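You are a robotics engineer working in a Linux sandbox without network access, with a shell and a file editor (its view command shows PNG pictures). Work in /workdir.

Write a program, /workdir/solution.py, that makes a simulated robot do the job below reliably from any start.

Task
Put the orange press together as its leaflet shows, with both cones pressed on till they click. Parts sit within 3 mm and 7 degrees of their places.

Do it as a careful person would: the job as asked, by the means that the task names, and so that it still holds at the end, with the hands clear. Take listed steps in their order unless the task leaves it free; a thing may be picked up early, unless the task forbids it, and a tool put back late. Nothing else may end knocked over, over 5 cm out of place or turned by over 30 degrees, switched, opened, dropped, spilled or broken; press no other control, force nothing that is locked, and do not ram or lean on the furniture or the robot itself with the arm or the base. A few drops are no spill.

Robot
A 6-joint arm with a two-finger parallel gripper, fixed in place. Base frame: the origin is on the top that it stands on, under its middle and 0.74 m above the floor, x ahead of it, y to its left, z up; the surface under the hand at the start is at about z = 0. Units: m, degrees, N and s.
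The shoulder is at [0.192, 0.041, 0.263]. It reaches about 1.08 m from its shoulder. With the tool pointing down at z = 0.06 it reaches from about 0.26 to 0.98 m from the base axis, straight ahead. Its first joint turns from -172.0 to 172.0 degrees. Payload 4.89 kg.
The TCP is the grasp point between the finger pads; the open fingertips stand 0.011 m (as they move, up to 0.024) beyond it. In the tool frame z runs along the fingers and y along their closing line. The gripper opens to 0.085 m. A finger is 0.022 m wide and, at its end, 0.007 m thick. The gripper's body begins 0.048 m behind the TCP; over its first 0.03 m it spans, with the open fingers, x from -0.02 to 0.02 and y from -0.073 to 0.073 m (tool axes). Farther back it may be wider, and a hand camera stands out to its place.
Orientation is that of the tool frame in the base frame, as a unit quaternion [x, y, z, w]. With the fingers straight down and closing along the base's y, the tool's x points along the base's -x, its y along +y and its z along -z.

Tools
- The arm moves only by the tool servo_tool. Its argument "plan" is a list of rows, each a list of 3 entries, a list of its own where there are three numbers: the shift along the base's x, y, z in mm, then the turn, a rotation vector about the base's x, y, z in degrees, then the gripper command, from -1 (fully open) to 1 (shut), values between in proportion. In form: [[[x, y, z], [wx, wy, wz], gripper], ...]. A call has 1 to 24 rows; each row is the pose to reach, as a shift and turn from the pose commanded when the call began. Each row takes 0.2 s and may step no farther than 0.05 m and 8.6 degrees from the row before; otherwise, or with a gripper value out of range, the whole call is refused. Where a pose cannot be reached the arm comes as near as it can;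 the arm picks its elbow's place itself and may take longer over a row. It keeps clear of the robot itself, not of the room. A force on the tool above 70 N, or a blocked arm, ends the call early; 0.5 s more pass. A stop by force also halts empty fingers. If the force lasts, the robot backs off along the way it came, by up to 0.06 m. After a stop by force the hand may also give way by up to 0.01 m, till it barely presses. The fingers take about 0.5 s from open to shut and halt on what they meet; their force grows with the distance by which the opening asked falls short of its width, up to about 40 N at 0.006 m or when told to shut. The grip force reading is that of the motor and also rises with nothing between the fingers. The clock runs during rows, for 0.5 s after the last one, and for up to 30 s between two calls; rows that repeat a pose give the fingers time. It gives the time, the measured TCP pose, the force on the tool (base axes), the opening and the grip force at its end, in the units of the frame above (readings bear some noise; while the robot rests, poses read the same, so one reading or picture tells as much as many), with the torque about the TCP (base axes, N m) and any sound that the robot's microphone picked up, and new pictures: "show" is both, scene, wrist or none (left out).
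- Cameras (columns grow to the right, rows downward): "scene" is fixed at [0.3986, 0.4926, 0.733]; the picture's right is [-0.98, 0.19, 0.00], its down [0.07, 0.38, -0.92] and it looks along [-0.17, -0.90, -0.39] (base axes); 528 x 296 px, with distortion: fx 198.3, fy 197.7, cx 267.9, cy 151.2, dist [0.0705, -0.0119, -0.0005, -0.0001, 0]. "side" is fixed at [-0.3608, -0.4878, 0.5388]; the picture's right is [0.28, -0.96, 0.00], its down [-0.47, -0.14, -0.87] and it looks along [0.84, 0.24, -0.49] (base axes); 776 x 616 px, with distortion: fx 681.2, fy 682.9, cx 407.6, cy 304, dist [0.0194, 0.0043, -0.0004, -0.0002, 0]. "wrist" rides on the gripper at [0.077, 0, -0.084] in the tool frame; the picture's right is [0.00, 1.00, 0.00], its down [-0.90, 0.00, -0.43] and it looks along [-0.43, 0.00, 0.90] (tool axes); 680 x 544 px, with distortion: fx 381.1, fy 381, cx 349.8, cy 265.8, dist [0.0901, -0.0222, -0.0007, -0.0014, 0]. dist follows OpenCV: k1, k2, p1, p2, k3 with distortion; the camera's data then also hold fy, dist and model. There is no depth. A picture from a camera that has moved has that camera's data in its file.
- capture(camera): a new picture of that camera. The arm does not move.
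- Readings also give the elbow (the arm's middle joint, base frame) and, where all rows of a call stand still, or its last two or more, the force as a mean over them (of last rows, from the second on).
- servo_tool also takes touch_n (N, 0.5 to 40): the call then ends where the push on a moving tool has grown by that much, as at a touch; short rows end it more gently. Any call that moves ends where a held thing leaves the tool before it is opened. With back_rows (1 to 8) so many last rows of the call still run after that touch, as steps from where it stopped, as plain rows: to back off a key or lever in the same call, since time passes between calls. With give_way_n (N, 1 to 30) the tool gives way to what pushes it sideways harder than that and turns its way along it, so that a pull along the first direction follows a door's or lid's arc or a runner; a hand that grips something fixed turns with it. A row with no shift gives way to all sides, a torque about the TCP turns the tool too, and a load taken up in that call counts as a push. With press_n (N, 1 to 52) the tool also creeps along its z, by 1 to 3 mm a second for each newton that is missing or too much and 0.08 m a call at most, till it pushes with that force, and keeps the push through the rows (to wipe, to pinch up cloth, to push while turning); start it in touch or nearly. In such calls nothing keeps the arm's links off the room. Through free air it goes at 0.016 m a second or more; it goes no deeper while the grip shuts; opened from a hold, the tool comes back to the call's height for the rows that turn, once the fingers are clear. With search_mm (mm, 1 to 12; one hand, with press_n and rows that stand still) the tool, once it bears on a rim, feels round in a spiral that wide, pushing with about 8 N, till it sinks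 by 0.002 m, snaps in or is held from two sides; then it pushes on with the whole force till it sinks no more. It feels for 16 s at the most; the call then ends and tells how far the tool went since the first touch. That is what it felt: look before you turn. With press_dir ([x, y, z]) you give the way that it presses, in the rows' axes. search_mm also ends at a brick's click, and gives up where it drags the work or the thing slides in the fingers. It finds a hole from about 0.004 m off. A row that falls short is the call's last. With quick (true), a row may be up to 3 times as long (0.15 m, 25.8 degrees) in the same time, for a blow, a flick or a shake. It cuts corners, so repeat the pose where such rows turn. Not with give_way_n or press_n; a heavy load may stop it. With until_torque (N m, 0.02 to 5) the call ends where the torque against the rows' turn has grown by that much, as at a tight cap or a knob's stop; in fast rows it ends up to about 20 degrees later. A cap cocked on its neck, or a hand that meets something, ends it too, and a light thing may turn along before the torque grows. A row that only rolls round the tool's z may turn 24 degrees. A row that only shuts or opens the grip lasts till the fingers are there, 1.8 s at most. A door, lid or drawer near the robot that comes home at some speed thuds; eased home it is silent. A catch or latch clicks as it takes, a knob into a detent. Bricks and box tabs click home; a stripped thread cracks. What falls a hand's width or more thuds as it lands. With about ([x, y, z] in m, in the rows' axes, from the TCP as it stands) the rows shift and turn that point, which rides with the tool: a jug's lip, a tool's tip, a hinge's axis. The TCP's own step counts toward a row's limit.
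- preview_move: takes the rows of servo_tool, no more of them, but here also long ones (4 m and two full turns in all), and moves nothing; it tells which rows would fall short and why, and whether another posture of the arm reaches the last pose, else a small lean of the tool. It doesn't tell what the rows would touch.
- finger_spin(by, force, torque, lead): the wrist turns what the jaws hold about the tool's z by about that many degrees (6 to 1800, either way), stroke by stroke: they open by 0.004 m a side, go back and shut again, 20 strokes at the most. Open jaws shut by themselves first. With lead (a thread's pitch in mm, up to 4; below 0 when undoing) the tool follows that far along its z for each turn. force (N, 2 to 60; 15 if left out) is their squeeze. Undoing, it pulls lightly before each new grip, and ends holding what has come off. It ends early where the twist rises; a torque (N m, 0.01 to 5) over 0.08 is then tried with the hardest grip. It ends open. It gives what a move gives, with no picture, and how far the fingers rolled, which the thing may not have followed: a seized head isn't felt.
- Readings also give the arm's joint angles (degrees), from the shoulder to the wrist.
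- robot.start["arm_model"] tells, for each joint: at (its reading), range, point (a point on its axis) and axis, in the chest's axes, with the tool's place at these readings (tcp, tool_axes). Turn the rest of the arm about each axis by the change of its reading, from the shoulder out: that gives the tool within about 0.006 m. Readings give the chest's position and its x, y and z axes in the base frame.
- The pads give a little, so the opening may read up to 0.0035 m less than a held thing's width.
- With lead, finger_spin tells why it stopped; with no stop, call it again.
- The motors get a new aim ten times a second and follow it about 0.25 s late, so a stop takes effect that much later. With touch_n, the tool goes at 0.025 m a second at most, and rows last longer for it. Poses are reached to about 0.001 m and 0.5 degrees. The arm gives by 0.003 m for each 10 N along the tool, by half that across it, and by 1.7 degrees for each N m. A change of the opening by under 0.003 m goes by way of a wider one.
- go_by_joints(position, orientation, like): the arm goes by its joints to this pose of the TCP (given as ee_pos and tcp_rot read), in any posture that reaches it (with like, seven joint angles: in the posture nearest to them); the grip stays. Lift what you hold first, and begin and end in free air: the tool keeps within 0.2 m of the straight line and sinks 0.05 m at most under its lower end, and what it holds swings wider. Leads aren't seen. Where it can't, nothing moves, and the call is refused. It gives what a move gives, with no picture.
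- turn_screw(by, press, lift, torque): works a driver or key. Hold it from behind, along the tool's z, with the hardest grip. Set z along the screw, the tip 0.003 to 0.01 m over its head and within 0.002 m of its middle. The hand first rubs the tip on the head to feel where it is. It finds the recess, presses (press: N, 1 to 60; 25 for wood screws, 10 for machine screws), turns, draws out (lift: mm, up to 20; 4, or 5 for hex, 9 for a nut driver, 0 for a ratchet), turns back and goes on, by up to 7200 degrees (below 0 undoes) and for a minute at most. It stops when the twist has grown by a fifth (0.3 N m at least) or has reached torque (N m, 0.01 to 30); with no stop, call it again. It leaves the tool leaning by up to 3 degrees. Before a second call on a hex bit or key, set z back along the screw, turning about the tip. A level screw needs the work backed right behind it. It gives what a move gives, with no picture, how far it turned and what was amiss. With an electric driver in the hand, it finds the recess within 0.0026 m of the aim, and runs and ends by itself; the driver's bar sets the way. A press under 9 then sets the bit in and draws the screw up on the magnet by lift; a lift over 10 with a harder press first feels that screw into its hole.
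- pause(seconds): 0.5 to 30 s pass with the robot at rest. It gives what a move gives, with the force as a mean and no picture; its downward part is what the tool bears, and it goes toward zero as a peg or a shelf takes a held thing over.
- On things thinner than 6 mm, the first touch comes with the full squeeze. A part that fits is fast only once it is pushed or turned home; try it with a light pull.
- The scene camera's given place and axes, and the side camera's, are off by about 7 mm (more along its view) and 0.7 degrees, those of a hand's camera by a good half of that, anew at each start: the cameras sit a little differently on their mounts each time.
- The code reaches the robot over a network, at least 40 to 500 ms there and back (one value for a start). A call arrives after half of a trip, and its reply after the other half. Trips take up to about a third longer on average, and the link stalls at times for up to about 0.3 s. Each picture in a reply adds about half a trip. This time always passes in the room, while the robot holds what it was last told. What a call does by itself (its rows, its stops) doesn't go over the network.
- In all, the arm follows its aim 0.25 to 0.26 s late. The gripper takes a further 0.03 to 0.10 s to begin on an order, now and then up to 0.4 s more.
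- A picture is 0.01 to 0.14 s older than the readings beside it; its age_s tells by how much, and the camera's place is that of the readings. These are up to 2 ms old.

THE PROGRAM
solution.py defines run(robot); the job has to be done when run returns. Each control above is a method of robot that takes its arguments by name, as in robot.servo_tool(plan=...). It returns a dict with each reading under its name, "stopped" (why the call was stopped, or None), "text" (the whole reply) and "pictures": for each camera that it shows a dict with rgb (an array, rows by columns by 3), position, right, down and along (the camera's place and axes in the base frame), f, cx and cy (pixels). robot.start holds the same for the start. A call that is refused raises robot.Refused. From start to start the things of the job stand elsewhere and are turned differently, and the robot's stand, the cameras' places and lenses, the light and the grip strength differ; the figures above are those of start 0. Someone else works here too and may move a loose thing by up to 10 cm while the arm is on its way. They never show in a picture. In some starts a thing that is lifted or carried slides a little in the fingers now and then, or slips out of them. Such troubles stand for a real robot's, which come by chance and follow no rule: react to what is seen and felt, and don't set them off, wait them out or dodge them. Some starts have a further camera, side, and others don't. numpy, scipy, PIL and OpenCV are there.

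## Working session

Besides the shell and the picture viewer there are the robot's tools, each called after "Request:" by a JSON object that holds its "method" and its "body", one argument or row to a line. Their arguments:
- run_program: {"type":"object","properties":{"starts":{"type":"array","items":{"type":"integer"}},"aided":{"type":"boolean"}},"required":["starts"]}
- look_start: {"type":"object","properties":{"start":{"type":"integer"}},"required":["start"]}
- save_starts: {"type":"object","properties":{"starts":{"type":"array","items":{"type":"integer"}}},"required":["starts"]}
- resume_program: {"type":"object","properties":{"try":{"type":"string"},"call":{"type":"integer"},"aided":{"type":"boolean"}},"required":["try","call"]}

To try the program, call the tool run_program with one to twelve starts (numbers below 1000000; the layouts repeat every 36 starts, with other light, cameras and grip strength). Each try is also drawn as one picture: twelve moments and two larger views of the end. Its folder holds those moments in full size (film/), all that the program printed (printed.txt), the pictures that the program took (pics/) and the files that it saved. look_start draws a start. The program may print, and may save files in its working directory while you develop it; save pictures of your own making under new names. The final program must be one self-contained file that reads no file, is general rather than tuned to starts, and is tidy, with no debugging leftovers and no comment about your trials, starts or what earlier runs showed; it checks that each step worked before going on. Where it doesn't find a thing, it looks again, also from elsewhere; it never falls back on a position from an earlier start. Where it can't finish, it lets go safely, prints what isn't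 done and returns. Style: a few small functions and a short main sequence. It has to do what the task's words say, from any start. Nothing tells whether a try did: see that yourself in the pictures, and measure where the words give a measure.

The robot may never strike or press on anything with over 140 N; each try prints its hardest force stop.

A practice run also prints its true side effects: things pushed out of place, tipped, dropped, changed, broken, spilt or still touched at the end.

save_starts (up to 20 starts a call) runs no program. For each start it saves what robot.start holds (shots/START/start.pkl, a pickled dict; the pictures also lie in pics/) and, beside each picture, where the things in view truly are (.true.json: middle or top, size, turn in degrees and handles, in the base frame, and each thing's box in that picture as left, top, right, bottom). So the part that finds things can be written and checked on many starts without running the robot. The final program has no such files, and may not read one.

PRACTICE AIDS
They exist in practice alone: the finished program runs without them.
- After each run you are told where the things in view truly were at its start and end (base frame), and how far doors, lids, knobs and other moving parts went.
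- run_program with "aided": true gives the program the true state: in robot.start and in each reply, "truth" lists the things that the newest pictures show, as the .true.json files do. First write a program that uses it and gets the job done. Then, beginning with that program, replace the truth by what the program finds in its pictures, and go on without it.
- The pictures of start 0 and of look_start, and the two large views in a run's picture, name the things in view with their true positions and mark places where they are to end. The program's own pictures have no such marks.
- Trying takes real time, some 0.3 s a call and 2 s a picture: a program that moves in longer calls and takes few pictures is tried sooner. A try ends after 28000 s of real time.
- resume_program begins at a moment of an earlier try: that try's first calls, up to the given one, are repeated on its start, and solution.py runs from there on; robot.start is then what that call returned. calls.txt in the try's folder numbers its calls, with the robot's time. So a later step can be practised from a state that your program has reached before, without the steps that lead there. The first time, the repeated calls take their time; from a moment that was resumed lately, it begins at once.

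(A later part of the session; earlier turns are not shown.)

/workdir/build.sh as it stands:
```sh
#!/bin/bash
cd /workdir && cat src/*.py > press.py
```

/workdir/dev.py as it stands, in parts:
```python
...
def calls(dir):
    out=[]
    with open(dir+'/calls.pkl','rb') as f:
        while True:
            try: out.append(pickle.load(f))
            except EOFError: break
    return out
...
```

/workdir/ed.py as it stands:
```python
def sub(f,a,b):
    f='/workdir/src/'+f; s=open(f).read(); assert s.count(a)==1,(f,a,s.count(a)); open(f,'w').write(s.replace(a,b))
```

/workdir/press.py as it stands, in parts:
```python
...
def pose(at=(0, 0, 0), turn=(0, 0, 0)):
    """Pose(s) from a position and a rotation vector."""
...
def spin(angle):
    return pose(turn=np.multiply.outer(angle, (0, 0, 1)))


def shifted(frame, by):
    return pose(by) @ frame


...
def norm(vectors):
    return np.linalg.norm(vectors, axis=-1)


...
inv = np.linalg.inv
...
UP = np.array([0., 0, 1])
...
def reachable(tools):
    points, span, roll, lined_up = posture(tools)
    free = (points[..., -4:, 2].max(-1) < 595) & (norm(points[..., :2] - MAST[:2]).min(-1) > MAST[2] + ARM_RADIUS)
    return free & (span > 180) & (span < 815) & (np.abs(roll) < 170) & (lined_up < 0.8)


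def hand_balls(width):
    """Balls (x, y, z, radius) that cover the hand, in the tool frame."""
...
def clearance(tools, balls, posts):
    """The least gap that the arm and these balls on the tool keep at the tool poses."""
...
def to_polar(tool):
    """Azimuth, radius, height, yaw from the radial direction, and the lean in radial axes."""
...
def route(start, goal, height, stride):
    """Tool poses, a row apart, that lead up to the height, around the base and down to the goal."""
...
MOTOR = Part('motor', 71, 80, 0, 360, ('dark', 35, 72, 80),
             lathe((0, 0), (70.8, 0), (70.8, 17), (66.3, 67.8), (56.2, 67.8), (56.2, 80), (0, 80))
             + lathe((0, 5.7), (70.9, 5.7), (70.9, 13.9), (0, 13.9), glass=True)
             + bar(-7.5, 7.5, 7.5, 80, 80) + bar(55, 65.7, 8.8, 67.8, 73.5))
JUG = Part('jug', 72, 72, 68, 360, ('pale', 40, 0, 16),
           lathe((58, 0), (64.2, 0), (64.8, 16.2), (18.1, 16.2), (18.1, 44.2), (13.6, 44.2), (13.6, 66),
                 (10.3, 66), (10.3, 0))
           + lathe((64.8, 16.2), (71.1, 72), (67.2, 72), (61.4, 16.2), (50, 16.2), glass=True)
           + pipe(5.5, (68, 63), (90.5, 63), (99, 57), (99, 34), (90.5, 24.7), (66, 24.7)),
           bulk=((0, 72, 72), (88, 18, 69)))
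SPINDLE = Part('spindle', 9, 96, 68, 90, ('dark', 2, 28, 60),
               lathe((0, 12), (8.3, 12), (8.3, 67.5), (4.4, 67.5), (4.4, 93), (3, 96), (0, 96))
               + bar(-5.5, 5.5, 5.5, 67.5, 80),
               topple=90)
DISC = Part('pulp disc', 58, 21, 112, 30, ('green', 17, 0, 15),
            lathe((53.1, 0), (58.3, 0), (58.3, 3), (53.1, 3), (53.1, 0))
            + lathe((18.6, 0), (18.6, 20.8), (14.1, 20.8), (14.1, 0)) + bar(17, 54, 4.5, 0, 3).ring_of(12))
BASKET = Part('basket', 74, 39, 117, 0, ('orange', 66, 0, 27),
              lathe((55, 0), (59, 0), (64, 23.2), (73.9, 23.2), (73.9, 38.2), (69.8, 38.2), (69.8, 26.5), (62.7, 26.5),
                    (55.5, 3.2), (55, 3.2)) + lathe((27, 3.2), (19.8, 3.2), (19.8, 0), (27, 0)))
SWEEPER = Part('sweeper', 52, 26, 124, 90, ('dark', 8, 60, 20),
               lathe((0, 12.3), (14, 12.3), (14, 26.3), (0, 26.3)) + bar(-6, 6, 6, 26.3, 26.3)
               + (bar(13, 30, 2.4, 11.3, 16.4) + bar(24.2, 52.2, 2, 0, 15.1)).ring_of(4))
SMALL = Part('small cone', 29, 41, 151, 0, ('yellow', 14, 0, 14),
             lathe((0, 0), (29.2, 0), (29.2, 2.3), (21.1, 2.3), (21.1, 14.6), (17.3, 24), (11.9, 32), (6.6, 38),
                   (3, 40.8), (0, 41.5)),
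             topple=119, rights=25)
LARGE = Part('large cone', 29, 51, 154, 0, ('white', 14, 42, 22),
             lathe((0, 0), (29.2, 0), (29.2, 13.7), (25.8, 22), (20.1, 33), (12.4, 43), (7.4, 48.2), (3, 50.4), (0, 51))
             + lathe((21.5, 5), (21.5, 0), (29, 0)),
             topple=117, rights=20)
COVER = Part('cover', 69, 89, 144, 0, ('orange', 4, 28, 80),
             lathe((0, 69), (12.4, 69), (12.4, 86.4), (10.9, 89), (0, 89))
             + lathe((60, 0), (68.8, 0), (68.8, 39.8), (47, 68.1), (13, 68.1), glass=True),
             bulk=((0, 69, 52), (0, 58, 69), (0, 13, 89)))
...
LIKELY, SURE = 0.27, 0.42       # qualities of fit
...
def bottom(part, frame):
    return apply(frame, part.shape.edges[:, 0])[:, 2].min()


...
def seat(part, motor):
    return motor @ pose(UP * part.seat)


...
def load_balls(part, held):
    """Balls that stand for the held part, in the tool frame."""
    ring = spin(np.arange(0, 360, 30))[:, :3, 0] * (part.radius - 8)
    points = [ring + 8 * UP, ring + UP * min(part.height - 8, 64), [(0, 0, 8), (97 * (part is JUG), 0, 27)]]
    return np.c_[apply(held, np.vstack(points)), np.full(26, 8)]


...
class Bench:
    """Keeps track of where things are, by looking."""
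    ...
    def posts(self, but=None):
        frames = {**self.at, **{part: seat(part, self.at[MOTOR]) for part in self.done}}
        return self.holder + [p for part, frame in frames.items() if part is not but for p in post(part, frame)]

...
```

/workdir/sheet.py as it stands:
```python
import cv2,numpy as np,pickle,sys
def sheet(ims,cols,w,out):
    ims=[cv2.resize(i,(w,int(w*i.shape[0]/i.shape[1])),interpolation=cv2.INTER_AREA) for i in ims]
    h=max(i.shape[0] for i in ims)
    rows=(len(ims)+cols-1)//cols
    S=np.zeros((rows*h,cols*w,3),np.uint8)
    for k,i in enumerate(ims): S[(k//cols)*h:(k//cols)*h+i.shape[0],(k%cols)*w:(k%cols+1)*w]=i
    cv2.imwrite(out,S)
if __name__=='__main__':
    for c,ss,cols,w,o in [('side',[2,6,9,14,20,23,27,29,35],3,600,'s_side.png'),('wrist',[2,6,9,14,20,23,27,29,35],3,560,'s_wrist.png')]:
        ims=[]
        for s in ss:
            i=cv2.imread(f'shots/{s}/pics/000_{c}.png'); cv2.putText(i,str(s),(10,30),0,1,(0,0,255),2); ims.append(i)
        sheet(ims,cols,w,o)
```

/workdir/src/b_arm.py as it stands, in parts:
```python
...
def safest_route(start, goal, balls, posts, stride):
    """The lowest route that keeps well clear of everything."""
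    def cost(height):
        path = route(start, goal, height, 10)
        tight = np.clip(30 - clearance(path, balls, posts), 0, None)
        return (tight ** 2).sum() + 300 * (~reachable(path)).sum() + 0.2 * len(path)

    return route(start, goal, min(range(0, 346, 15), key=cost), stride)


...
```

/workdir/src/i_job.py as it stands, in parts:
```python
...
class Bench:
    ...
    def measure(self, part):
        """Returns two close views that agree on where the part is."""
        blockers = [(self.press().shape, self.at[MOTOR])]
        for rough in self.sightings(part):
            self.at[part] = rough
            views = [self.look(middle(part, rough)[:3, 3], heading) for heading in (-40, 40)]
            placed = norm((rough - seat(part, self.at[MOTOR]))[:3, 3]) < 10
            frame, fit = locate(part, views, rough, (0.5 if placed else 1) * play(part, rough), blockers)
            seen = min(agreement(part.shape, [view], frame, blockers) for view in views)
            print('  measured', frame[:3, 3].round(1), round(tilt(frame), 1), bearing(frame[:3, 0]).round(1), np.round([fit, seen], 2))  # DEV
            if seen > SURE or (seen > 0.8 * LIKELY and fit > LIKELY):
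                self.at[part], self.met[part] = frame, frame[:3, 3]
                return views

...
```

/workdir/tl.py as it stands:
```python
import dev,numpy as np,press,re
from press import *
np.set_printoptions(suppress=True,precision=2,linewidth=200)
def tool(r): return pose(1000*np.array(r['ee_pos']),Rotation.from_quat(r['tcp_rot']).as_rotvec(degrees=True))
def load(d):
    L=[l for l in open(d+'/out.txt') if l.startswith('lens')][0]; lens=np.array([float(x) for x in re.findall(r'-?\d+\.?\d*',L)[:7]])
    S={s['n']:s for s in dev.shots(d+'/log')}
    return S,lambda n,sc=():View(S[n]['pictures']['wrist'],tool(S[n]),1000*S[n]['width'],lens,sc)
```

View /workdir/a.png

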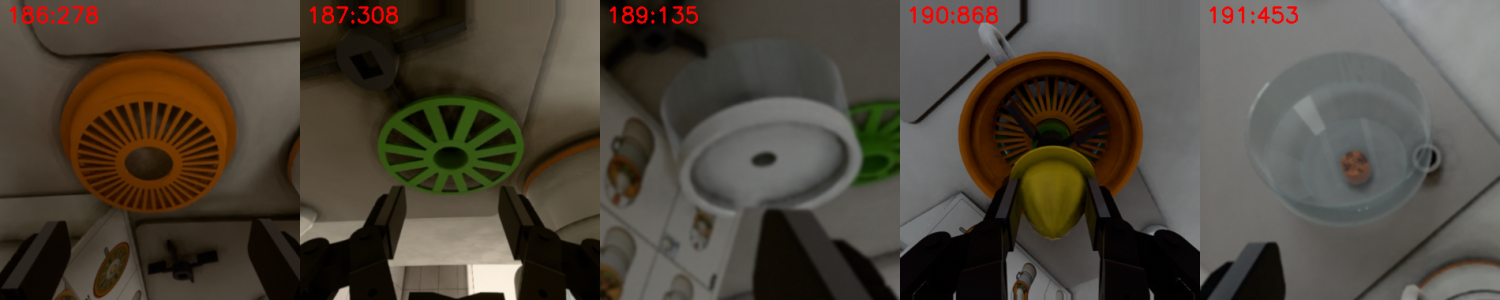

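```bash
cd /workdir && export OMP_NUM_THREADS=1; cat > t20.py <<'EOF'
"""Heights of carries in logged runs: top of the TCP while gripping against the height at which it is first sighted."""
import sys,dev,numpy as np
for d in sys.argv[1:]:
    try: C=[c for c in dev.calls(d+'/log') if c[1]=='servo_tool']
    except Exception: continue
    out=[]; top=None
    for (n,name,k,r,tag),p in zip(C[1:],C):
        if k['plan'][-1][2]!=1: top=None; continue
        z=1000*p[3]['ee_pos'][2]+max(row[0][2] for row in k['plan'])
        if top is None: top=z
        elif top>=0:
            top=max(top,z)
            if k.get('show'): out.append(f"{tag[:3]}{top-1000*r['ee_pos'][2]:.0f}"); top=-1
    print(d[5:],*out)
EOF
python3 t20.py runs/03[0-5]_start* runs/029_start* | head -40
```

```text
033_start153 jug16 spi7 pul2 bas11 swe7 sma18 lar12 cov17
033_start159 jug16 spi8 pul5 bas8 swe18 sma22 lar8 cov0
033_start161 jug15 spi22 pul4 bas8 swe6 sma6 lar10 cov0
033_start164 jug15 spi8 pul4 bas11 swe7 sma20 lar8 cov1
033_start165
033_start169 jug14 spi8 pul3 bas101 swe6 sma6 lar12 cov0
035_start165 jug15 spi9 pul1 bas11 swe6 sma4 lar11 cov0
035_start166 jug16 spi8 pul2 bas11 swe7 sma5 lar13 cov0
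035_start168 jug18 spi10 pul3 bas7 swe4 sma6 lar12 cov14
035_start170 jug15 spi7 pul4 bas12 swe6 sma9 lar10 cov-0
035_start172 jug15 spi9
035_start174 jug16 spi9 pul5 bas12 swe6 sma6
```

```bash
cd /workdir && export OMP_NUM_THREADS=1; python3 t20.py runs/02[1-9]_start* runs/03[0-5]_start* | grep -E "[a-z]([4-9][0-9]|[0-9]{3})( |$)"; python3 - <<'EOF'
import dev,numpy as np
from tl import *
C=[c for c in dev.calls('runs/038_start189/log') if c[1]=='servo_tool' and c[4]=='jug']
for n,name,k,r,tag in C[4:16]: print(n,len(k['plan']),k['plan'][-1][2],to_polar(tool(r)).round(),tool(r)[:3,3].round())
EOF
grep -m3 "lens\|grasp" runs/038_start189/out.txt
```

```text
021_start40 jug15 spi9 pul1 bas10 swe5 sma6 lar13 cov0
021_start41 jug16 spi8 pul4 bas11 swe6 sma6 lar10 cov0
021_start42 jug62 spi6 pul16 bas9 swe7 sma7 lar13 cov2
021_start44 jug17 spi10 pul6 bas10 swe8 sma8 lar6 cov1
021_start45 jug16 spi9 pul4 bas11 swe7 sma3 lar12 cov16
024_start39 jug16 spi9 pul3 bas10 swe7 sma126 lar13 cov-0
024_start43 jug16 spi11 pul1 bas10 swe5 sma7 lar7 cov1
025_start101 jug148 spi9 pul5 bas8 swe5 sma8 lar14 cov14
025_start103 jug16 spi9 pul3 bas9 swe6 sma6 lar12 cov0
025_start104 jug18 spi9 pul18 bas7 swe6 sma8 lar9 cov2
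025_start72 jug15 spi8 pul4 bas10 swe5 sma5 lar12 cov0
025_start73 jug15 spi25 pul2 bas12 swe8 sma6 lar12 cov16
025_start77 jug14 spi6 pul5 bas8 swe7 sma7 lar9 cov2
026_start117 jug14 spi6 pul1 bas10 swe6 sma5 lar14 cov17
026_start118 jug16 spi8 pul4 bas11 swe5 sma6 lar12 cov17
026_start119 jug15 spi8 pul1 bas9 swe4 sma8 lar12 cov-0
026_start120 jug16 spi9 pul2 bas9 swe6 sma7 lar14 cov0
026_start121 jug17 spi9 pul3 bas8 swe5 sma4 lar8 cov0
026_start122 jug16 spi23 pul18 bas11 swe20 sma7 lar13 cov17
033_start153 jug16 spi7 pul2 bas11 swe7 sma18 lar12 cov17
033_start159 jug16 spi8 pul5 bas8 swe18 sma22 lar8 cov0
033_start161 jug15 spi22 pul4 bas8 swe6 sma6 lar10 cov0
033_start164 jug15 spi8 pul4 bas11 swe7 sma20 lar8 cov1
033_start165
033_start169 jug14 spi8 pul3 bas101 swe6 sma6 lar12 cov0
035_start165 jug15 spi9 pul1 bas11 swe6 sma4 lar11 cov0
035_start166 jug16 spi8 pul2 bas11 swe7 sma5 lar13 cov0
035_start168 jug18 spi10 pul3 bas7 swe4 sma6 lar12 cov14
035_start170 jug15 spi7 pul4 bas12 swe6 sma9 lar10 cov-0
035_start172 jug15 spi9
035_start174 jug16 spi9 pul5 bas12 swe6 sma6
45 11 -1.0 [-14. 623. 266. -43.  -5.  -5.] [ 664. -152.  266.]
46 2 -1.0 [-14. 623. 266. -43.  -5.  -5.] [ 664. -152.  266.]
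48 11 -1.0 [-20. 624. 265.  43.   5.  -5.] [ 646. -216.  265.]
49 2 -1.0 [-20. 624. 265.  43.   5.  -5.] [ 646. -216.  265.]
51 12 -1.0 [-20. 696. 152. -41. -11. -13.] [ 715. -235.  152.]
52 2 -1.0 [-20. 696. 152. -41. -11. -13.] [ 715. -235.  152.]
54 11 -1.0 [-21. 697. 150.  41.  11. -13.] [ 709. -254.  150.]
55 2 -1.0 [-21. 697. 150.  41.  11. -13.] [ 709. -254.  150.]
57 7 -0.17647058823529416 [-21. 708. 124.  -5.  -0.   0.] [ 723. -249.  124.]
58 2 -0.17647058823529416 [-21. 708. 124.  -5.  -0.   0.] [ 723. -249.  124.]
59 1 -0.17647058823529416 [-20. 709. 124.  -6.   0.  -0.] [ 724. -248.  124.]
60 1 -0.17647058823529416 [-21. 708. 125.  -5.  -0.   0.] [ 723. -249.  125.]
lens [ 2.    1.28 -2.95  0.14 -0.16  0.06 -0.09] [ 480.  -284.9    0. ] -179.9 [0.59 0.53 0.6  0.53]
   grasp 47 150.0 0.0 1.0 cost 0.1
  at grasp [ 0.4 -0.2  0.4] None
```

```bash
cd /workdir && export OMP_NUM_THREADS=1; python3 - <<'EOF'
import dev,numpy as np
from tl import *
C=[c for c in dev.calls('runs/038_start189/log') if c[1]=='servo_tool' and c[4]=='jug']
for n,name,k,r,tag in C[16:24]: print(n,len(k['plan']),k['plan'][-1][2],to_polar(tool(r)).round(),tool(r)[:3,3].round())
class A: pass
b=Bench(A()); P={MOTOR:(480,-284,0,180),SPINDLE:(317,-220,8,0),DISC:(907,-282,8,0),BASKET:(96,-389,8,0),SWEEPER:(663,-350,8,0),COVER:(285,-399,8,0),SMALL:(259,-119,0,0),LARGE:(851,-148,8,0)}
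for p,v in P.items(): b.at[p]=pose(v[:3])@spin(v[3])
i=[k for k,c in enumerate(C) if c[2]['plan'][-1][2]==1][1]; start=tool(C[i][3]); held=inv(tool(C[i-1][3]))@pose((723.2,-248.9,8.3))@spin(-176)
goal=shifted(seat(JUG,b.at[MOTOR])@inv(held),UP*40); balls=np.array([*hand_balls(27),*load_balls(JUG,held)]); print(to_polar(start),to_polar(goal))
for h in range(150,346,15):
    path=route(start,goal,h,10); c=clearance(path,balls,b.posts()); print(h,len(path),(np.clip(30-c,0,None)**2).sum().round(),(~reachable(path)).sum(),c.min().round(1),c[-3:],c[:3])
EOF
```

```text
61 1 -0.17647058823529416 [-21. 710. 124.  -6.   0.  -0.] [ 724. -249.  124.]
62 1 -0.17647058823529416 [-21. 708. 124.  -5.   0.   0.] [ 723. -249.  124.]
63 19 -0.17647058823529416 [-21. 708.  79.  -5.  -0.  -0.] [ 723. -249.   79.]
64 1 1.0 [-21. 708.  79.  -5.  -0.  -0.] [ 723. -249.   79.]
65 5 1.0 [-21. 709. 104.  -5.  -0.  -0.] [ 724. -249.  104.]
66 12 1.0 [-23. 671. 330.  -3.  -0.  -0.] [ 678. -263.  330.]
67 8 0.0 [-33. 526. 330.   3.   0.   0.] [ 502. -286.  330.]
68 1 -0.17647058823529416 [-33. 526. 330.   3.   0.   0.] [ 502. -286.  330.]
[-20.54 708.95 104.1   -5.48  -0.21  -0.14] [-34.07 506.56 178.6    4.05  -0.08  -0.14]
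150 32 3056.0 0 9.0 [25.87 26.94 28.  ] [ 9.02 18.12 27.27]
165 34 1368.0 0 8.5 [26.98 27.49 28.  ] [ 8.55 17.17 25.83]
180 36 568.0 0 9.3 [29.4 29.4 28. ] [ 9.32 18.74 28.19]
195 39 602.0 0 8.9 [44.4 36.2 28. ] [ 8.93 17.95 27.  ]
210 42 548.0 0 9.5 [43.7  35.85 28.  ] [ 9.46 19.01 28.61]
225 45 580.0 0 9.1 [46.56 37.28 28.  ] [ 9.14 18.36 27.63]
240 48 541.0 0 9.5 [45.54 36.77 28.  ] [ 9.54 19.17 28.85]
255 51 567.0 0 9.3 [47.1  37.55 28.  ] [ 9.27 18.62 28.02]
270 54 536.0 0 9.6 [46.28 37.14 28.  ] [ 9.59 19.28 29.  ]
285 57 558.0 0 9.4 [47.35 37.67 28.  ] [ 9.36 18.8  28.29]
300 60 533.0 0 9.6 [46.68 37.34 28.  ] [ 9.63 19.35 29.11]
315 63 552.0 0 9.4 [47.49 37.74 28.  ] [ 9.42 18.93 28.48]
330 66 531.0 0 9.7 [46.92 37.46 28.  ] [ 9.65 19.4  29.19]
345 69 548.0 0 9.5 [47.58 37.79 28.  ] [ 9.47 19.03 28.63]
```

```bash
cd /workdir && cat > /tmp/e1.py <<'EOF'
import sys,re; sys.path.insert(0,'/workdir')
from ed import sub
sub('b_arm.py','''    """The lowest route that keeps well clear of everything."""''','''    """The lowest route that keeps well clear of everything, the ways straight up and down aside."""''')
sub('b_arm.py','''        tight = np.clip(30 - clearance(path, balls, posts), 0, None)
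''','''        plumb = (norm((path[:, None] - [start, goal])[..., :2, 3]).min(-1) < 1) & (path[:, 2, 3] < height - 1)
        tight = np.clip(30 - clearance(path, balls, posts), 0, None) * ~plumb
''')
sub('i_job.py','''            if seen > SURE or (seen > 0.8 * LIKELY and fit > LIKELY):
''','''            if (seen > SURE or (seen > 0.8 * LIKELY and fit > LIKELY)) and bottom(part, frame) > -8:
''')
EOF
python3 /tmp/e1.py; ./build.sh; grep -h measured runs/03*/out.txt runs/02[5-9]*/out.txt | tr -d '[]' | awk '$7>0.35 && $5<20 {print $4}' | sort -n | head -8 | tr '\n' ' '; echo '{}' > faults.json
```

```text
-0.7 -0.6 -0.4 -0.3 -0.2 -0.2 -0.2 -0.1 
```

Request:
{"method": "run_program", "body": {
  "starts": [192,193,194,195,196,197]
}}

```text
start 192: the program ran to its end; ended at 603 s after 290 calls; force stops 0; side effects: none; picture: runs/039_start192/film.png
truly, at the start (base frame, m): press motor middle [0.53, -0.334, 0.04], turned 180.0 degrees; juice jug middle [0.742, -0.155, 0.041], turned 130.0 degrees; drive spindle middle [0.379, -0.275, 0.056], turned 177.0 degrees; pulp disc middle [0.93, -0.37, 0.019], turned -103.0 degrees; strainer basket middle [0.346, -0.425, 0.027], turned 177.0 degrees; pulp sweeper middle [0.73, -0.395, 0.021], turned 114.0 degrees; dust cover middle [0.199, -0.281, 0.053], turned 177.0 degrees; small cone middle [0.144, -0.511, 0.026], turned -64.0 degrees; large cone middle [0.571, -0.15, 0.026], turned 17.0 degrees; parts board middle [0.275, -0.355, 0.016], turned 177.0 degrees
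truly, at the end (base frame, m): press motor middle [0.53, -0.334, 0.04], turned -180.0 degrees; juice jug middle [0.512, -0.334, 0.104], turned -179.0 degrees; drive spindle middle [0.53, -0.334, 0.116], turned -180.0 degrees; pulp disc middle [0.529, -0.334, 0.123], turned -120.0 degrees; strainer basket middle [0.53, -0.334, 0.136], turned -153.0 degrees; pulp sweeper middle [0.531, -0.334, 0.137], turned 91.0 degrees; dust cover middle [0.53, -0.334, 0.188], turned -153.0 degrees; small cone middle [0.53, -0.334, 0.171], turned -4.0 degrees; large cone middle [0.53, -0.334, 0.179], turned -13.0 degrees; parts board middle [0.275, -0.355, 0.016], turned 177.0 degrees

start 193: the program ran to its end; ended at 543 s after 286 calls; force stops 0; side effects: none; picture: runs/039_start193/film.png
truly, at the start (base frame, m): press motor middle [0.53, -0.334, 0.04], turned 180.0 degrees; juice jug middle [0.745, -0.158, 0.041], turned 137.0 degrees; drive spindle middle [0.378, -0.255, 0.056], turned 179.0 degrees; pulp disc middle [0.903, -0.378, 0.019], turned -175.0 degrees; strainer basket middle [0.384, -0.508, 0.025], turned 85.0 degrees; pulp sweeper middle [0.709, -0.42, 0.021], turned -162.0 degrees; dust cover middle [0.198, -0.267, 0.053], turned 179.0 degrees; small cone middle [0.146, -0.488, 0.027], turned -179.0 degrees; large cone middle [0.962, -0.266, 0.031], turned -158.0 degrees; parts board middle [0.276, -0.338, 0.016], turned 179.0 degrees
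truly, at the end (base frame, m): press motor middle [0.53, -0.334, 0.04], turned -180.0 degrees; juice jug middle [0.512, -0.334, 0.104], turned -180.0 degrees; drive spindle middle [0.53, -0.334, 0.116], turned -180.0 degrees; pulp disc middle [0.53, -0.334, 0.123], turned -180.0 degrees; strainer basket middle [0.53, -0.334, 0.136], turned 145.0 degrees; pulp sweeper middle [0.53, -0.334, 0.137], turned -180.0 degrees; dust cover middle [0.53, -0.334, 0.188], turned -151.0 degrees; small cone middle [0.53, -0.334, 0.171], turned -125.0 degrees; large cone middle [0.53, -0.334, 0.179], turned 169.0 degrees; parts board middle [0.276, -0.338, 0.016], turned 179.0 degrees

start 194: the program ran to its end; ended at 557 s after 310 calls; force stops 0; side effects: none; picture: runs/039_start194/film.png
truly, at the start (base frame, m): press motor middle [0.53, -0.334, 0.04], turned 180.0 degrees; juice jug middle [0.73, -0.26, 0.044], turned -174.0 degrees; drive spindle middle [0.373, -0.275, 0.056], turned -179.0 degrees; pulp disc middle [0.964, -0.359, 0.018], turned 32.0 degrees; strainer basket middle [0.329, -0.446, 0.027], turned 157.0 degrees; pulp sweeper middle [0.506, -0.484, 0.013], turned -178.0 degrees; dust cover middle [0.273, -0.253, 0.053], turned 172.0 degrees; small cone middle [0.15, -0.505, 0.029], turned 45.0 degrees; large cone middle [0.879, -0.208, 0.034], turned -175.0 degrees; parts board middle [0.273, -0.361, 0.016], turned -179.0 degrees
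truly, at the end (base frame, m): press motor middle [0.53, -0.334, 0.04], turned -180.0 degrees; juice jug middle [0.512, -0.334, 0.104], turned 180.0 degrees; drive spindle middle [0.53, -0.334, 0.116], turned -180.0 degrees; pulp disc middle [0.529, -0.334, 0.123], turned 0.0 degrees; strainer basket middle [0.53, -0.335, 0.136], turned -173.0 degrees; pulp sweeper middle [0.531, -0.334, 0.137], turned -180.0 degrees; dust cover middle [0.531, -0.334, 0.188], turned 172.0 degrees; small cone middle [0.53, -0.334, 0.171], turned 74.0 degrees; large cone middle [0.53, -0.334, 0.179], turned 155.0 degrees; parts board middle [0.273, -0.361, 0.016], turned -179.0 degrees

start 195: the program ran to its end; ended at 658 s after 291 calls; force stops 0; side effects: none; picture: runs/039_start195/film.png
truly, at the start (base frame, m): press motor middle [0.532, -0.325, 0.04], turned 175.0 degrees; juice jug middle [0.662, -0.14, 0.042], turned -174.0 degrees; drive spindle middle [0.376, -0.267, 0.056], turned 178.0 degrees; pulp disc middle [0.88, -0.386, 0.019], turned -179.0 degrees; strainer basket middle [0.357, -0.52, 0.025], turned 4.0 degrees; pulp sweeper middle [0.715, -0.394, 0.021], turned -159.0 degrees; dust cover middle [0.195, -0.277, 0.053], turned 178.0 degrees; small cone middle [0.31, -0.263, 0.029], turned -93.0 degrees; large cone middle [0.942, -0.168, 0.031], turned 70.0 degrees
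truly, at the end (base frame, m): press motor middle [0.532, -0.325, 0.04], turned 175.0 degrees; juice jug middle [0.515, -0.324, 0.104], turned 175.0 degrees; drive spindle middle [0.532, -0.326, 0.116], turned 175.0 degrees; pulp disc middle [0.533, -0.326, 0.123], turned 175.0 degrees; strainer basket middle [0.532, -0.325, 0.136], turned 59.0 degrees; pulp sweeper middle [0.532, -0.325, 0.137], turned 175.0 degrees; dust cover middle [0.533, -0.325, 0.188], turned -157.0 degrees; small cone middle [0.532, -0.326, 0.171], turned -98.0 degrees; large cone middle [0.532, -0.326, 0.179], turned 7.0 degrees; parts board middle [0.273, -0.349, 0.016], turned 178.0 degrees

start 196: the program ran to its end; ended at 750 s after 345 calls; force stops 0; side effects: none; picture: runs/039_start196/film.png
truly, at the start (base frame, m): press motor middle [0.53, -0.334, 0.04], turned 180.0 degrees; juice jug middle [0.685, -0.133, 0.041], turned -5.0 degrees; drive spindle middle [0.364, -0.244, 0.056], turned -175.0 degrees; pulp disc middle [0.934, -0.302, 0.019], turned -45.0 degrees; strainer basket middle [0.365, -0.433, 0.027], turned -180.0 degrees; pulp sweeper middle [0.716, -0.399, 0.021], turned -157.0 degrees; dust cover middle [0.185, -0.274, 0.053], turned -175.0 degrees; small cone middle [0.121, -0.467, 0.029], turned 82.0 degrees; large cone middle [0.933, -0.158, 0.031], turned 44.0 degrees; parts board middle [0.271, -0.337, 0.016], turned -175.0 degrees
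truly, at the end (base frame, m): press motor middle [0.53, -0.334, 0.04], turned -180.0 degrees; juice jug middle [0.512, -0.334, 0.104], turned 180.0 degrees; drive spindle middle [0.53, -0.334, 0.116], turned 179.0 degrees; pulp disc middle [0.53, -0.334, 0.123], turned -60.0 degrees; strainer basket middle [0.53, -0.334, 0.136], turned -150.0 degrees; pulp sweeper middle [0.53, -0.335, 0.137], turned -180.0 degrees; dust cover middle [0.53, -0.335, 0.188], turned -146.0 degrees; small cone middle [0.53, -0.334, 0.171], turned 145.0 degrees; large cone middle [0.53, -0.334, 0.179], turned -163.0 degrees; parts board middle [0.271, -0.337, 0.016], turned -175.0 degrees

start 197: the program ran to its end; ended at 559 s after 285 calls; force stops 0; side effects: none; picture: runs/039_start197/film.png
truly, at the start (base frame, m): press motor middle [0.529, -0.334, 0.04], turned 176.0 degrees; juice jug middle [0.743, -0.158, 0.043], turned 15.0 degrees; drive spindle middle [0.372, -0.232, 0.056], turned 176.0 degrees; pulp disc middle [0.87, -0.393, 0.019], turned 180.0 degrees; strainer basket middle [0.286, -0.476, 0.025], turned -91.0 degrees; pulp sweeper middle [0.705, -0.397, 0.021], turned -160.0 degrees; dust cover middle [0.273, -0.203, 0.053], turned -92.0 degrees; small cone middle [0.141, -0.324, 0.029], turned -137.0 degrees; large cone middle [0.949, -0.193, 0.032], turned 3.0 degrees; parts board middle [0.781, -0.312, 0.004], turned 180.0 degrees; orange press leaflet middle [0.774, -0.553, 0.133], turned 180.0 degrees
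truly, at the end (base frame, m): press motor middle [0.529, -0.334, 0.04], turned 176.0 degrees; juice jug middle [0.51, -0.332, 0.104], turned 176.0 degrees; drive spindle middle [0.528, -0.334, 0.116], turned 176.0 degrees; pulp disc middle [0.528, -0.333, 0.123], turned 176.0 degrees; strainer basket middle [0.529, -0.333, 0.136], turned -36.0 degrees; pulp sweeper middle [0.529, -0.334, 0.137], turned 176.0 degrees; dust cover middle [0.529, -0.334, 0.188], turned -96.0 degrees; small cone middle [0.528, -0.334, 0.171], turned -111.0 degrees; large cone middle [0.528, -0.334, 0.179], turned -28.0 degrees; parts board middle [0.266, -0.309, 0.016], turned 176.0 degrees
```

```bash
cd /workdir; python3 sm.py runs/039*; OMP_NUM_THREADS=1 python3 t20.py runs/039*; grep -c snap runs/039*/out.txt; grep -n "snap" runs/039_start192/out.txt
```

```text
039_start192 real 1086 cpu 73 worst 0.9/0.5 [] lowq []
039_start193 real 988 cpu 71 worst 2.0/5.7 ['cover:slid3/1q0.29'] lowq []
039_start194 real 1051 cpu 80 worst 1.6/2.9 ['jug 5:the jug has moved.', 'small:slid1/8q0.47'] lowq ['jug 50.11']
039_start195 real 1170 cpu 73 worst 1.4/0.9 ['cover:slid4/1q0.3'] lowq []
039_start196 real 1270 cpu 94 worst 0.8/0.6 ['large:the fingers are empty.'] lowq ['large0.07']
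039_start197 real 1022 cpu 69 worst 1.8/0.6 ['small:slid3/6q0.49', 'large:slid4/3q0.49'] lowq []
039_start192 jug14 spi7 pul4 bas10 swe4 sma3 lar12 cov14
039_start193 jug14 spi9 pul3 bas10 swe6 sma3 lar7 cov-0
039_start194 jug1 spi8 pul17 bas11 swe6 sma6 lar13 cov12
039_start195 jug14 spi9 pul4 bas12 swe8 sma8 lar12 cov0
039_start196 jug15 spi9 pul4 bas9 swe4 sma6 lar13 cov0
039_start197 jug15 spi9 pul3 bas8 swe6 sma4 lar10 cov0
runs/039_start192/out.txt:2
runs/039_start193/out.txt:2
runs/039_start194/out.txt:2
runs/039_start195/out.txt:2
runs/039_start196/out.txt:2
runs/039_start197/out.txt:2
88:  lowered [ 0.3 -0.9  0.1] True snap 41.5
101:  lowered [-0.4 -0.3 -0.3] True snap 58.1
```

Request:
{"method": "run_program", "body": {
  "starts": [198,199,200,201,202,203]
}}

```text
start 198: the program ran to its end; ended at 555 s after 294 calls; force stops 0; side effects: none; picture: runs/040_start198/film.png
truly, at the start (base frame, m): press motor middle [0.53, -0.284, 0.04], turned 180.0 degrees; juice jug middle [0.733, -0.13, 0.043], turned 8.0 degrees; drive spindle middle [0.361, -0.22, 0.056], turned -177.0 degrees; pulp disc middle [0.874, -0.362, 0.019], turned -179.0 degrees; strainer basket middle [0.354, -0.44, 0.027], turned -8.0 degrees; pulp sweeper middle [0.695, -0.339, 0.021], turned 142.0 degrees; dust cover middle [0.26, -0.215, 0.053], turned 179.0 degrees; small cone middle [0.147, -0.403, 0.029], turned -141.0 degrees; large cone middle [1.022, -0.236, 0.026], turned 116.0 degrees; parts board middle [0.265, -0.31, 0.016], turned -177.0 degrees
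truly, at the end (base frame, m): press motor middle [0.53, -0.284, 0.04], turned 180.0 degrees; juice jug middle [0.512, -0.284, 0.104], turned -180.0 degrees; drive spindle middle [0.53, -0.284, 0.116], turned 180.0 degrees; pulp disc middle [0.529, -0.283, 0.123], turned 179.0 degrees; strainer basket middle [0.53, -0.284, 0.136], turned 21.0 degrees; pulp sweeper middle [0.53, -0.285, 0.137], turned 180.0 degrees; dust cover middle [0.53, -0.283, 0.188], turned 179.0 degrees; small cone middle [0.53, -0.284, 0.171], turned -81.0 degrees; large cone middle [0.53, -0.284, 0.179], turned 86.0 degrees; parts board middle [0.265, -0.31, 0.016], turned -177.0 degrees

start 199: the program ran to its end; ended at 563 s after 287 calls; force stops 0; side effects: none; picture: runs/040_start199/film.png
truly, at the start (base frame, m): press motor middle [0.53, -0.334, 0.04], turned 180.0 degrees; juice jug middle [0.728, -0.266, 0.044], turned 178.0 degrees; drive spindle middle [0.375, -0.249, 0.056], turned -180.0 degrees; pulp disc middle [0.921, -0.385, 0.019], turned 90.0 degrees; strainer basket middle [0.145, -0.482, 0.027], turned 149.0 degrees; pulp sweeper middle [0.707, -0.421, 0.021], turned -162.0 degrees; dust cover middle [0.195, -0.264, 0.053], turned 180.0 degrees; small cone middle [0.433, -0.136, 0.021], turned 32.0 degrees; large cone middle [0.884, -0.17, 0.03], turned -136.0 degrees; parts board middle [0.275, -0.334, 0.016], turned 180.0 degrees
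truly, at the end (base frame, m): press motor middle [0.53, -0.334, 0.04], turned 180.0 degrees; juice jug middle [0.511, -0.334, 0.104], turned 180.0 degrees; drive spindle middle [0.53, -0.334, 0.116], turned -180.0 degrees; pulp disc middle [0.53, -0.334, 0.123], turned 90.0 degrees; strainer basket middle [0.53, -0.334, 0.136], turned -151.0 degrees; pulp sweeper middle [0.53, -0.334, 0.137], turned 180.0 degrees; dust cover middle [0.53, -0.334, 0.188], turned -150.0 degrees; small cone middle [0.53, -0.334, 0.171], turned 2.0 degrees; large cone middle [0.53, -0.334, 0.179], turned -106.0 degrees; parts board middle [0.275, -0.334, 0.016], turned -180.0 degrees

start 200: the program ran to its end; ended at 750 s after 357 calls; force stops 0; side effects: none; picture: runs/040_start200/film.png
truly, at the start (base frame, m): press motor middle [0.428, -0.351, 0.04], turned 178.0 degrees; juice jug middle [0.569, -0.155, 0.042], turned -172.0 degrees; drive spindle middle [0.27, -0.267, 0.056], turned -178.0 degrees; pulp disc middle [0.841, -0.355, 0.019], turned -3.0 degrees; strainer basket middle [0.228, -0.461, 0.027], turned 1.0 degrees; pulp sweeper middle [0.658, -0.341, 0.021], turned 8.0 degrees; dust cover middle [0.091, -0.289, 0.053], turned -178.0 degrees; small cone middle [0.071, -0.405, 0.029], turned -86.0 degrees; large cone middle [0.846, -0.237, 0.034], turned 158.0 degrees; parts board middle [0.173, -0.356, 0.016], turned -178.0 degrees
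truly, at the end (base frame, m): press motor middle [0.428, -0.351, 0.04], turned 178.0 degrees; juice jug middle [0.41, -0.35, 0.104], turned 178.0 degrees; drive spindle middle [0.428, -0.352, 0.116], turned -91.0 degrees; pulp disc middle [0.428, -0.351, 0.123], turned -32.0 degrees; strainer basket middle [0.428, -0.351, 0.136], turned 28.0 degrees; pulp sweeper middle [0.428, -0.352, 0.137], turned -2.0 degrees; dust cover middle [0.429, -0.351, 0.188], turned -150.0 degrees; small cone middle [0.428, -0.352, 0.171], turned -91.0 degrees; large cone middle [0.428, -0.352, 0.179], turned 177.0 degrees; parts board middle [0.173, -0.356, 0.016], turned -178.0 degrees

start 201: the program ran to its end; ended at 648 s after 326 calls; force stops 0; side effects: none; picture: runs/040_start201/film.png
truly, at the start (base frame, m): press motor middle [0.529, -0.287, 0.04], turned -93.0 degrees; juice jug middle [0.708, -0.265, 0.044], turned 84.0 degrees; drive spindle middle [0.374, -0.244, 0.056], turned 179.0 degrees; pulp disc middle [0.91, -0.372, 0.019], turned -135.0 degrees; strainer basket middle [0.262, -0.447, 0.027], turned 53.0 degrees; pulp sweeper middle [0.504, -0.503, 0.013], turned 0.0 degrees; dust cover middle [0.194, -0.256, 0.053], turned 179.0 degrees; small cone middle [0.074, -0.402, 0.021], turned 176.0 degrees; large cone middle [0.956, -0.202, 0.03], turned 111.0 degrees
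truly, at the end (base frame, m): press motor middle [0.529, -0.287, 0.04], turned -93.0 degrees; juice jug middle [0.527, -0.305, 0.104], turned -93.0 degrees; drive spindle middle [0.529, -0.287, 0.116], turned 177.0 degrees; pulp disc middle [0.528, -0.287, 0.123], turned -153.0 degrees; strainer basket middle [0.528, -0.287, 0.136], turned 78.0 degrees; pulp sweeper middle [0.529, -0.286, 0.137], turned -3.0 degrees; dust cover middle [0.529, -0.287, 0.188], turned -155.0 degrees; small cone middle [0.529, -0.287, 0.171], turned -158.0 degrees; large cone middle [0.529, -0.287, 0.179], turned 77.0 degrees; parts board middle [0.273, -0.327, 0.016], turned 179.0 degrees

start 202: the program ran to its end; ended at 894 s after 403 calls; force stops 0; side effects: none; picture: runs/040_start202/film.png
truly, at the start (base frame, m): press motor middle [0.53, -0.334, 0.04], turned 180.0 degrees; juice jug middle [0.761, -0.22, 0.044], turned -87.0 degrees; drive spindle middle [0.363, -0.237, 0.056], turned -176.0 degrees; pulp disc middle [0.877, -0.402, 0.019], turned -178.0 degrees; strainer basket middle [0.349, -0.389, 0.027], turned -176.0 degrees; pulp sweeper middle [0.712, -0.413, 0.021], turned -158.0 degrees; dust cover middle [0.184, -0.266, 0.053], turned -176.0 degrees; small cone middle [0.151, -0.427, 0.029], turned 11.0 degrees; large cone middle [0.927, -0.285, 0.034], turned 144.0 degrees; parts board middle [0.784, -0.325, 0.004], turned -178.0 degrees; parts board middle [0.269, -0.329, 0.016], turned -176.0 degrees
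truly, at the end (base frame, m): press motor middle [0.53, -0.334, 0.04], turned -180.0 degrees; juice jug middle [0.511, -0.334, 0.104], turned 180.0 degrees; drive spindle middle [0.53, -0.334, 0.116], turned -179.0 degrees; pulp disc middle [0.529, -0.334, 0.123], turned 180.0 degrees; strainer basket middle [0.528, -0.333, 0.136], turned -178.0 degrees; pulp sweeper middle [0.53, -0.335, 0.137], turned -179.0 degrees; dust cover middle [0.236, -0.362, 0.052], turned -140.0 degrees; small cone middle [0.53, -0.334, 0.171], turned 41.0 degrees; large cone middle [0.53, -0.334, 0.179], turned 114.0 degrees; parts board middle [0.269, -0.329, 0.016], turned -176.0 degrees

start 203: the program ran to its end; ended at 568 s after 312 calls; force stops 0; side effects: none; picture: runs/040_start203/film.png
truly, at the start (base frame, m): press motor middle [0.611, 0.139, 0.04], turned -135.0 degrees; juice jug middle [0.664, 0.413, 0.043], turned -32.0 degrees; drive spindle middle [0.429, 0.093, 0.056], turned -136.0 degrees; pulp disc middle [0.886, 0.465, 0.017], turned -92.0 degrees; strainer basket middle [0.517, -0.033, 0.027], turned -136.0 degrees; pulp sweeper middle [0.793, 0.235, 0.021], turned -150.0 degrees; dust cover middle [0.312, -0.194, 0.05], turned 148.0 degrees; small cone middle [0.354, 0.081, 0.029], turned -71.0 degrees; large cone middle [0.758, 0.537, 0.026], turned -12.0 degrees; parts board middle [0.417, -0.038, 0.016], turned -136.0 degrees
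truly, at the end (base frame, m): press motor middle [0.611, 0.139, 0.04], turned -135.0 degrees; juice jug middle [0.598, 0.125, 0.104], turned -135.0 degrees; drive spindle middle [0.61, 0.139, 0.116], turned -135.0 degrees; pulp disc middle [0.611, 0.138, 0.123], turned -105.0 degrees; strainer basket middle [0.611, 0.138, 0.136], turned -91.0 degrees; pulp sweeper middle [0.61, 0.138, 0.137], turned -135.0 degrees; dust cover middle [0.611, 0.139, 0.188], turned -143.0 degrees; small cone middle [0.61, 0.139, 0.171], turned -53.0 degrees; large cone middle [0.61, 0.139, 0.179], turned -28.0 degrees; parts board middle [0.417, -0.038, 0.016], turned -136.0 degrees
```

```bash
cd /workdir; python3 sm.py runs/040*; grep -c snap runs/040*/out.txt | tr '\n' ' '
```

```text
040_start198 real 1018 cpu 78 worst 1.4/0.6 ['pulp :slid6/1q0.55', 'cover:slid3/1q0.28'] lowq []
040_start199 real 1029 cpu 84 worst 1.2/1.4 ['small:slid3/8q0.53', 'large:slid1/13q0.41'] lowq []
040_start200 real 1326 cpu 100 worst 2.0/2.0 ['spind:slid3/1q0.41', 'small:the fingers are empty.', 'small:slid3/22q0.34', 'large:the fingers are empty.', 'large:slid6/4q0.45'] lowq ['small0.0', 'large0.03']
040_start201 real 1254 cpu 80 worst 3.2/0.5 ['small:slid2/5q0.55', 'cover:slid4/3q0.31'] lowq []
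040_start202 real 1546 cpu 115 worst 0.8/0.6 ['jug 7:the fingers are empty.', 'pulp :slid4/0q0.48', 'baske:the basket has moved.', 'sweep:slid1/5q0.56', 'cover:slid5/6q0.35', 'cover:slid4/3q0.35', 'cover:the cover did not go in.', 'Stopped: the cover was not found. Not in place: cover'] lowq ['baske0.09', 'cover0.0']
040_start203 real 1115 cpu 92 worst 1.4/3.6 ['cover:the fingers are empty.', 'cover:look'] lowq ['cover0.0']
runs/040_start198/out.txt:2 runs/040_start199/out.txt:2 runs/040_start200/out.txt:2 runs/040_start201/out.txt:2 runs/040_start202/out.txt:2 runs/040_start203/out.txt:2 
```

```bash
cd /workdir && export OMP_NUM_THREADS=1; awk '/^== cover/{f=1} f' runs/040_start202/out.txt | cut -c1-120 | awk '!/spot/ || $NF>0.24'; grep -B3 -A1 "check" runs/040_start201/out.txt | grep -A1 -B3 "check.*\[.*[23]\.[0-9]" | head -20; python3 - <<'EOF'
from tl import *
import sheet
S,V=load('runs/040_start202'); ns=[n for n in S if S[n]['tag']=='cover']; print(ns)
sheet.sheet([S[n]['pictures']['wrist']['rgb'][:,:,::-1].copy() for n in ns[:12]],4,400,'a.png')
for n,name,k,r,tag in dev.calls('runs/040_start202/log'):
    if tag=='cover' and name=='servo_tool' and ns[2]<n<ns[6]+3: print(n,len(k['plan']),k['plan'][-1][2],tool(r)[:3,3].round(1),round(1000*r['width'],1),r['wrist_force'],r['stopped'],r.get('heard'))
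EOF
```

```text
== cover 615.9
  measured [ 184.9 -265.     8.4] 0.2 0.0 [0.53 0.49]
   grasp 72 285.0 -10.0 1.0 cost 7.0
  hover 0.44
  refit [-0.  -0.1  0.1] 0.2
  at grasp [-0.6  0.1  0.9] None
  width 25.8
   in hand [-0.5  0.1 -0.2] [-0.  -0.2 -0. ] 0.22
   in hand [-4.9 -0.   5.3] [-0.6 -6.5 -0.7] 0.35
  press seen 0.33 0.37 [-0.5 -0.5]
  lowered [-0.3 -0.  -4.9] False  25.8
   in hand [-0.5 -0.1  0.2] [-0.1  0.  -0. ] 0.34
   in hand [ 3.   0.6 -3.8] [ 0.3 -2.8 -0.4] 0.35
  press seen 0.33 0.38 [-0.9 -1. ]
  lowered [ 0.3  0.3 -4.9] False  25.8
   in hand [-0.3 -0.  -0. ] [-0.1  0.1 -0. ] 0.34
   in hand [ 0.6  0.3 -1.9] [ 0.1 -0.6 -0.3] 0.33
  press seen 0.32 0.38 [-0.9 -0.9]
  lowered [ 0.9  0.4 -4.5] False  25.8
Trying again: the cover did not go in.
  measured [ 173.3 -260.8   14.7] 4.3 -0.0 [0.   0.07]
Stopped: the cover was not found. Not in place: cover
real 1546 cpu 115
  press seen 0.4 0.39 [-0.   0.3]
  lowered [ 0.2  0.3 -4.5] True  25.1
  measured [ 526.2 -284.8  143.7] 0.2 26.8 [0.55 0.53]
  check [-1.7 -2.7 -0.3] 0.2 -0.2
   grasp 72 300.0 0.0 1.0 cost 0.1
[294, 297, 300, 309, 316, 324, 338, 341, 344, 347, 350, 354, 356, 358, 360, 362, 364, 366, 368, 370, 372, 374, 376, 378, 380, 382, 384, 386, 388, 390, 392, 394, 396, 398, 400, 402]
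301 1 -0.17647058823529416 [ 189.9 -271.9  142.4] 50.4 [-0.7, 0.5, -0.2] None None
302 1 -0.17647058823529416 [ 189.3 -272.7  142.3] 50.4 [-0.3, 0.1, 0.2] None None
303 1 -0.17647058823529416 [ 189.6 -272.4  143.6] 50.4 [-0.1, 0.2, -1.1] None None
304 16 -0.17647058823529416 [ 186.6 -267.2  105.1] 50.4 [1.4, -0.1, -0.7] None None
305 1 1.0 [ 186.6 -267.2  105.4] 25.8 [0.3, -0.6, 1.6] None None
306 5 1.0 [ 186.3 -267.2  130.3] 25.8 [0.3, -1.0, -1.4] None None
307 20 1.0 [ 418.1 -344.6  330. ] 25.8 [0.7, -0.2, -0.4] None None
308 6 1.0 [ 532.6 -334.3  330. ] 25.8 [0.2, -0.3, -0.9] None None
309 2 1.0 [ 532.5 -334.3  330. ] 25.8 [-0.1, 0.2, -1.2] None None
310 2 1.0 [ 532.2 -334.1  318.2] 25.8 [0.0, -0.1, -0.6] None None
311 20 1.0 [ 531.  -334.2  293.9] 25.8 [-0.1, 0.3, -2.2] None None
312 20 1.0 [ 532.4 -333.9  271. ] 25.8 [0.0, -0.2, -0.8] None None
313 20 1.0 [ 532.5 -334.6  246.6] 25.8 [0.3, -0.6, -1.5] None None
314 4 1.0 [ 531.7 -334.1  242. ] 25.8 [0.4, 0.2, -1.2] None None
315 16 1.0 [ 531.7 -333.5  335.4] 25.8 [-0.2, -0.1, -1.2] None None
316 2 1.0 [ 531.7 -333.5  335.3] 25.8 [-0.2, -0.3, -1.3] None None
317 1 1.0 [ 532.5 -334.5  319. ] 25.8 [0.6, -0.9, -1.1] None None
318 1 1.0 [ 531.6 -333.9  317.8] 25.8 [0.7, -0.4, -0.7] None None
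319 20 1.0 [ 530.6 -333.5  293.8] 25.8 [0.3, 0.1, -0.9] None None
320 20 1.0 [ 531.8 -333.4  270. ] 25.8 [0.0, -0.2, -1.7] None None
321 20 1.0 [ 532.1 -334.4  245.4] 25.8 [-0.4, 0.6, -1.1] None None
322 3 1.0 [ 532.  -333.5  242.3] 25.8 [-0.9, -0.6, -0.6] None None
323 16 1.0 [ 531.  -333.3  336.3] 25.8 [-0.5, -0.8, -0.4] None None
324 2 1.0 [ 531.  -333.4  336.2] 25.8 [-0.4, 0.1, -0.5] None None
325 1 1.0 [ 531.6 -333.8  318.6] 25.8 [-0.4, 0.1, 0.1] None None
326 20 1.0 [ 532.  -333.8  294.1] 25.8 [0.5, 0.7, -1.6] None None
327 20 1.0 [ 530.7 -333.9  271.2] 25.8 [-0.9, 0.0, -1.6] None None
328 20 1.0 [ 531.6 -334.   247.4] 25.8 [0.3, 0.8, -0.3] None None
329 4 1.0 [ 532.3 -333.2  242.8] 25.8 [0.0, 0.0, -0.7] None None
330 16 1.0 [ 532.1 -332.6  336.1] 25.8 [-0.7, -0.7, -1.1] None None
331 20 1.0 [ 185.8 -265.5  255.3] 25.8 [0.2, 0.3, -1.2] None None
332 4 1.0 [ 185.7 -265.9  157.7] 25.8 [0.6, -1.8, 2.0] None None
333 20 1.0 [ 186.2 -266.5  122.4] 25.2 [0.5, -0.2, 0.0] stopped in row 20: the force on the tool changed by as much as was asked; the commanded pose now lies on the row's line, as far along as the tool got None
334 1 -0.17647058823529416 [ 186.5 -265.4  122.4] 50.1 [0.7, -0.4, 1.0] None None
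335 5 -0.17647058823529416 [ 191.6 -273.5  167.6] 50.1 [1.0, 0.4, -0.5] None None
337 7 -1.0 [ 179.7 -288.   169.5] 85.5 [0.1, -0.5, 0.1] None None
338 2 -1.0 [ 178.7 -287.4  169.3] 85.5 [0.0, 0.6, -0.1] None None
340 11 -1.0 [ 206.1 -275.   170.4] 85.5 [-0.2, 0.9, -0.4] None None
```

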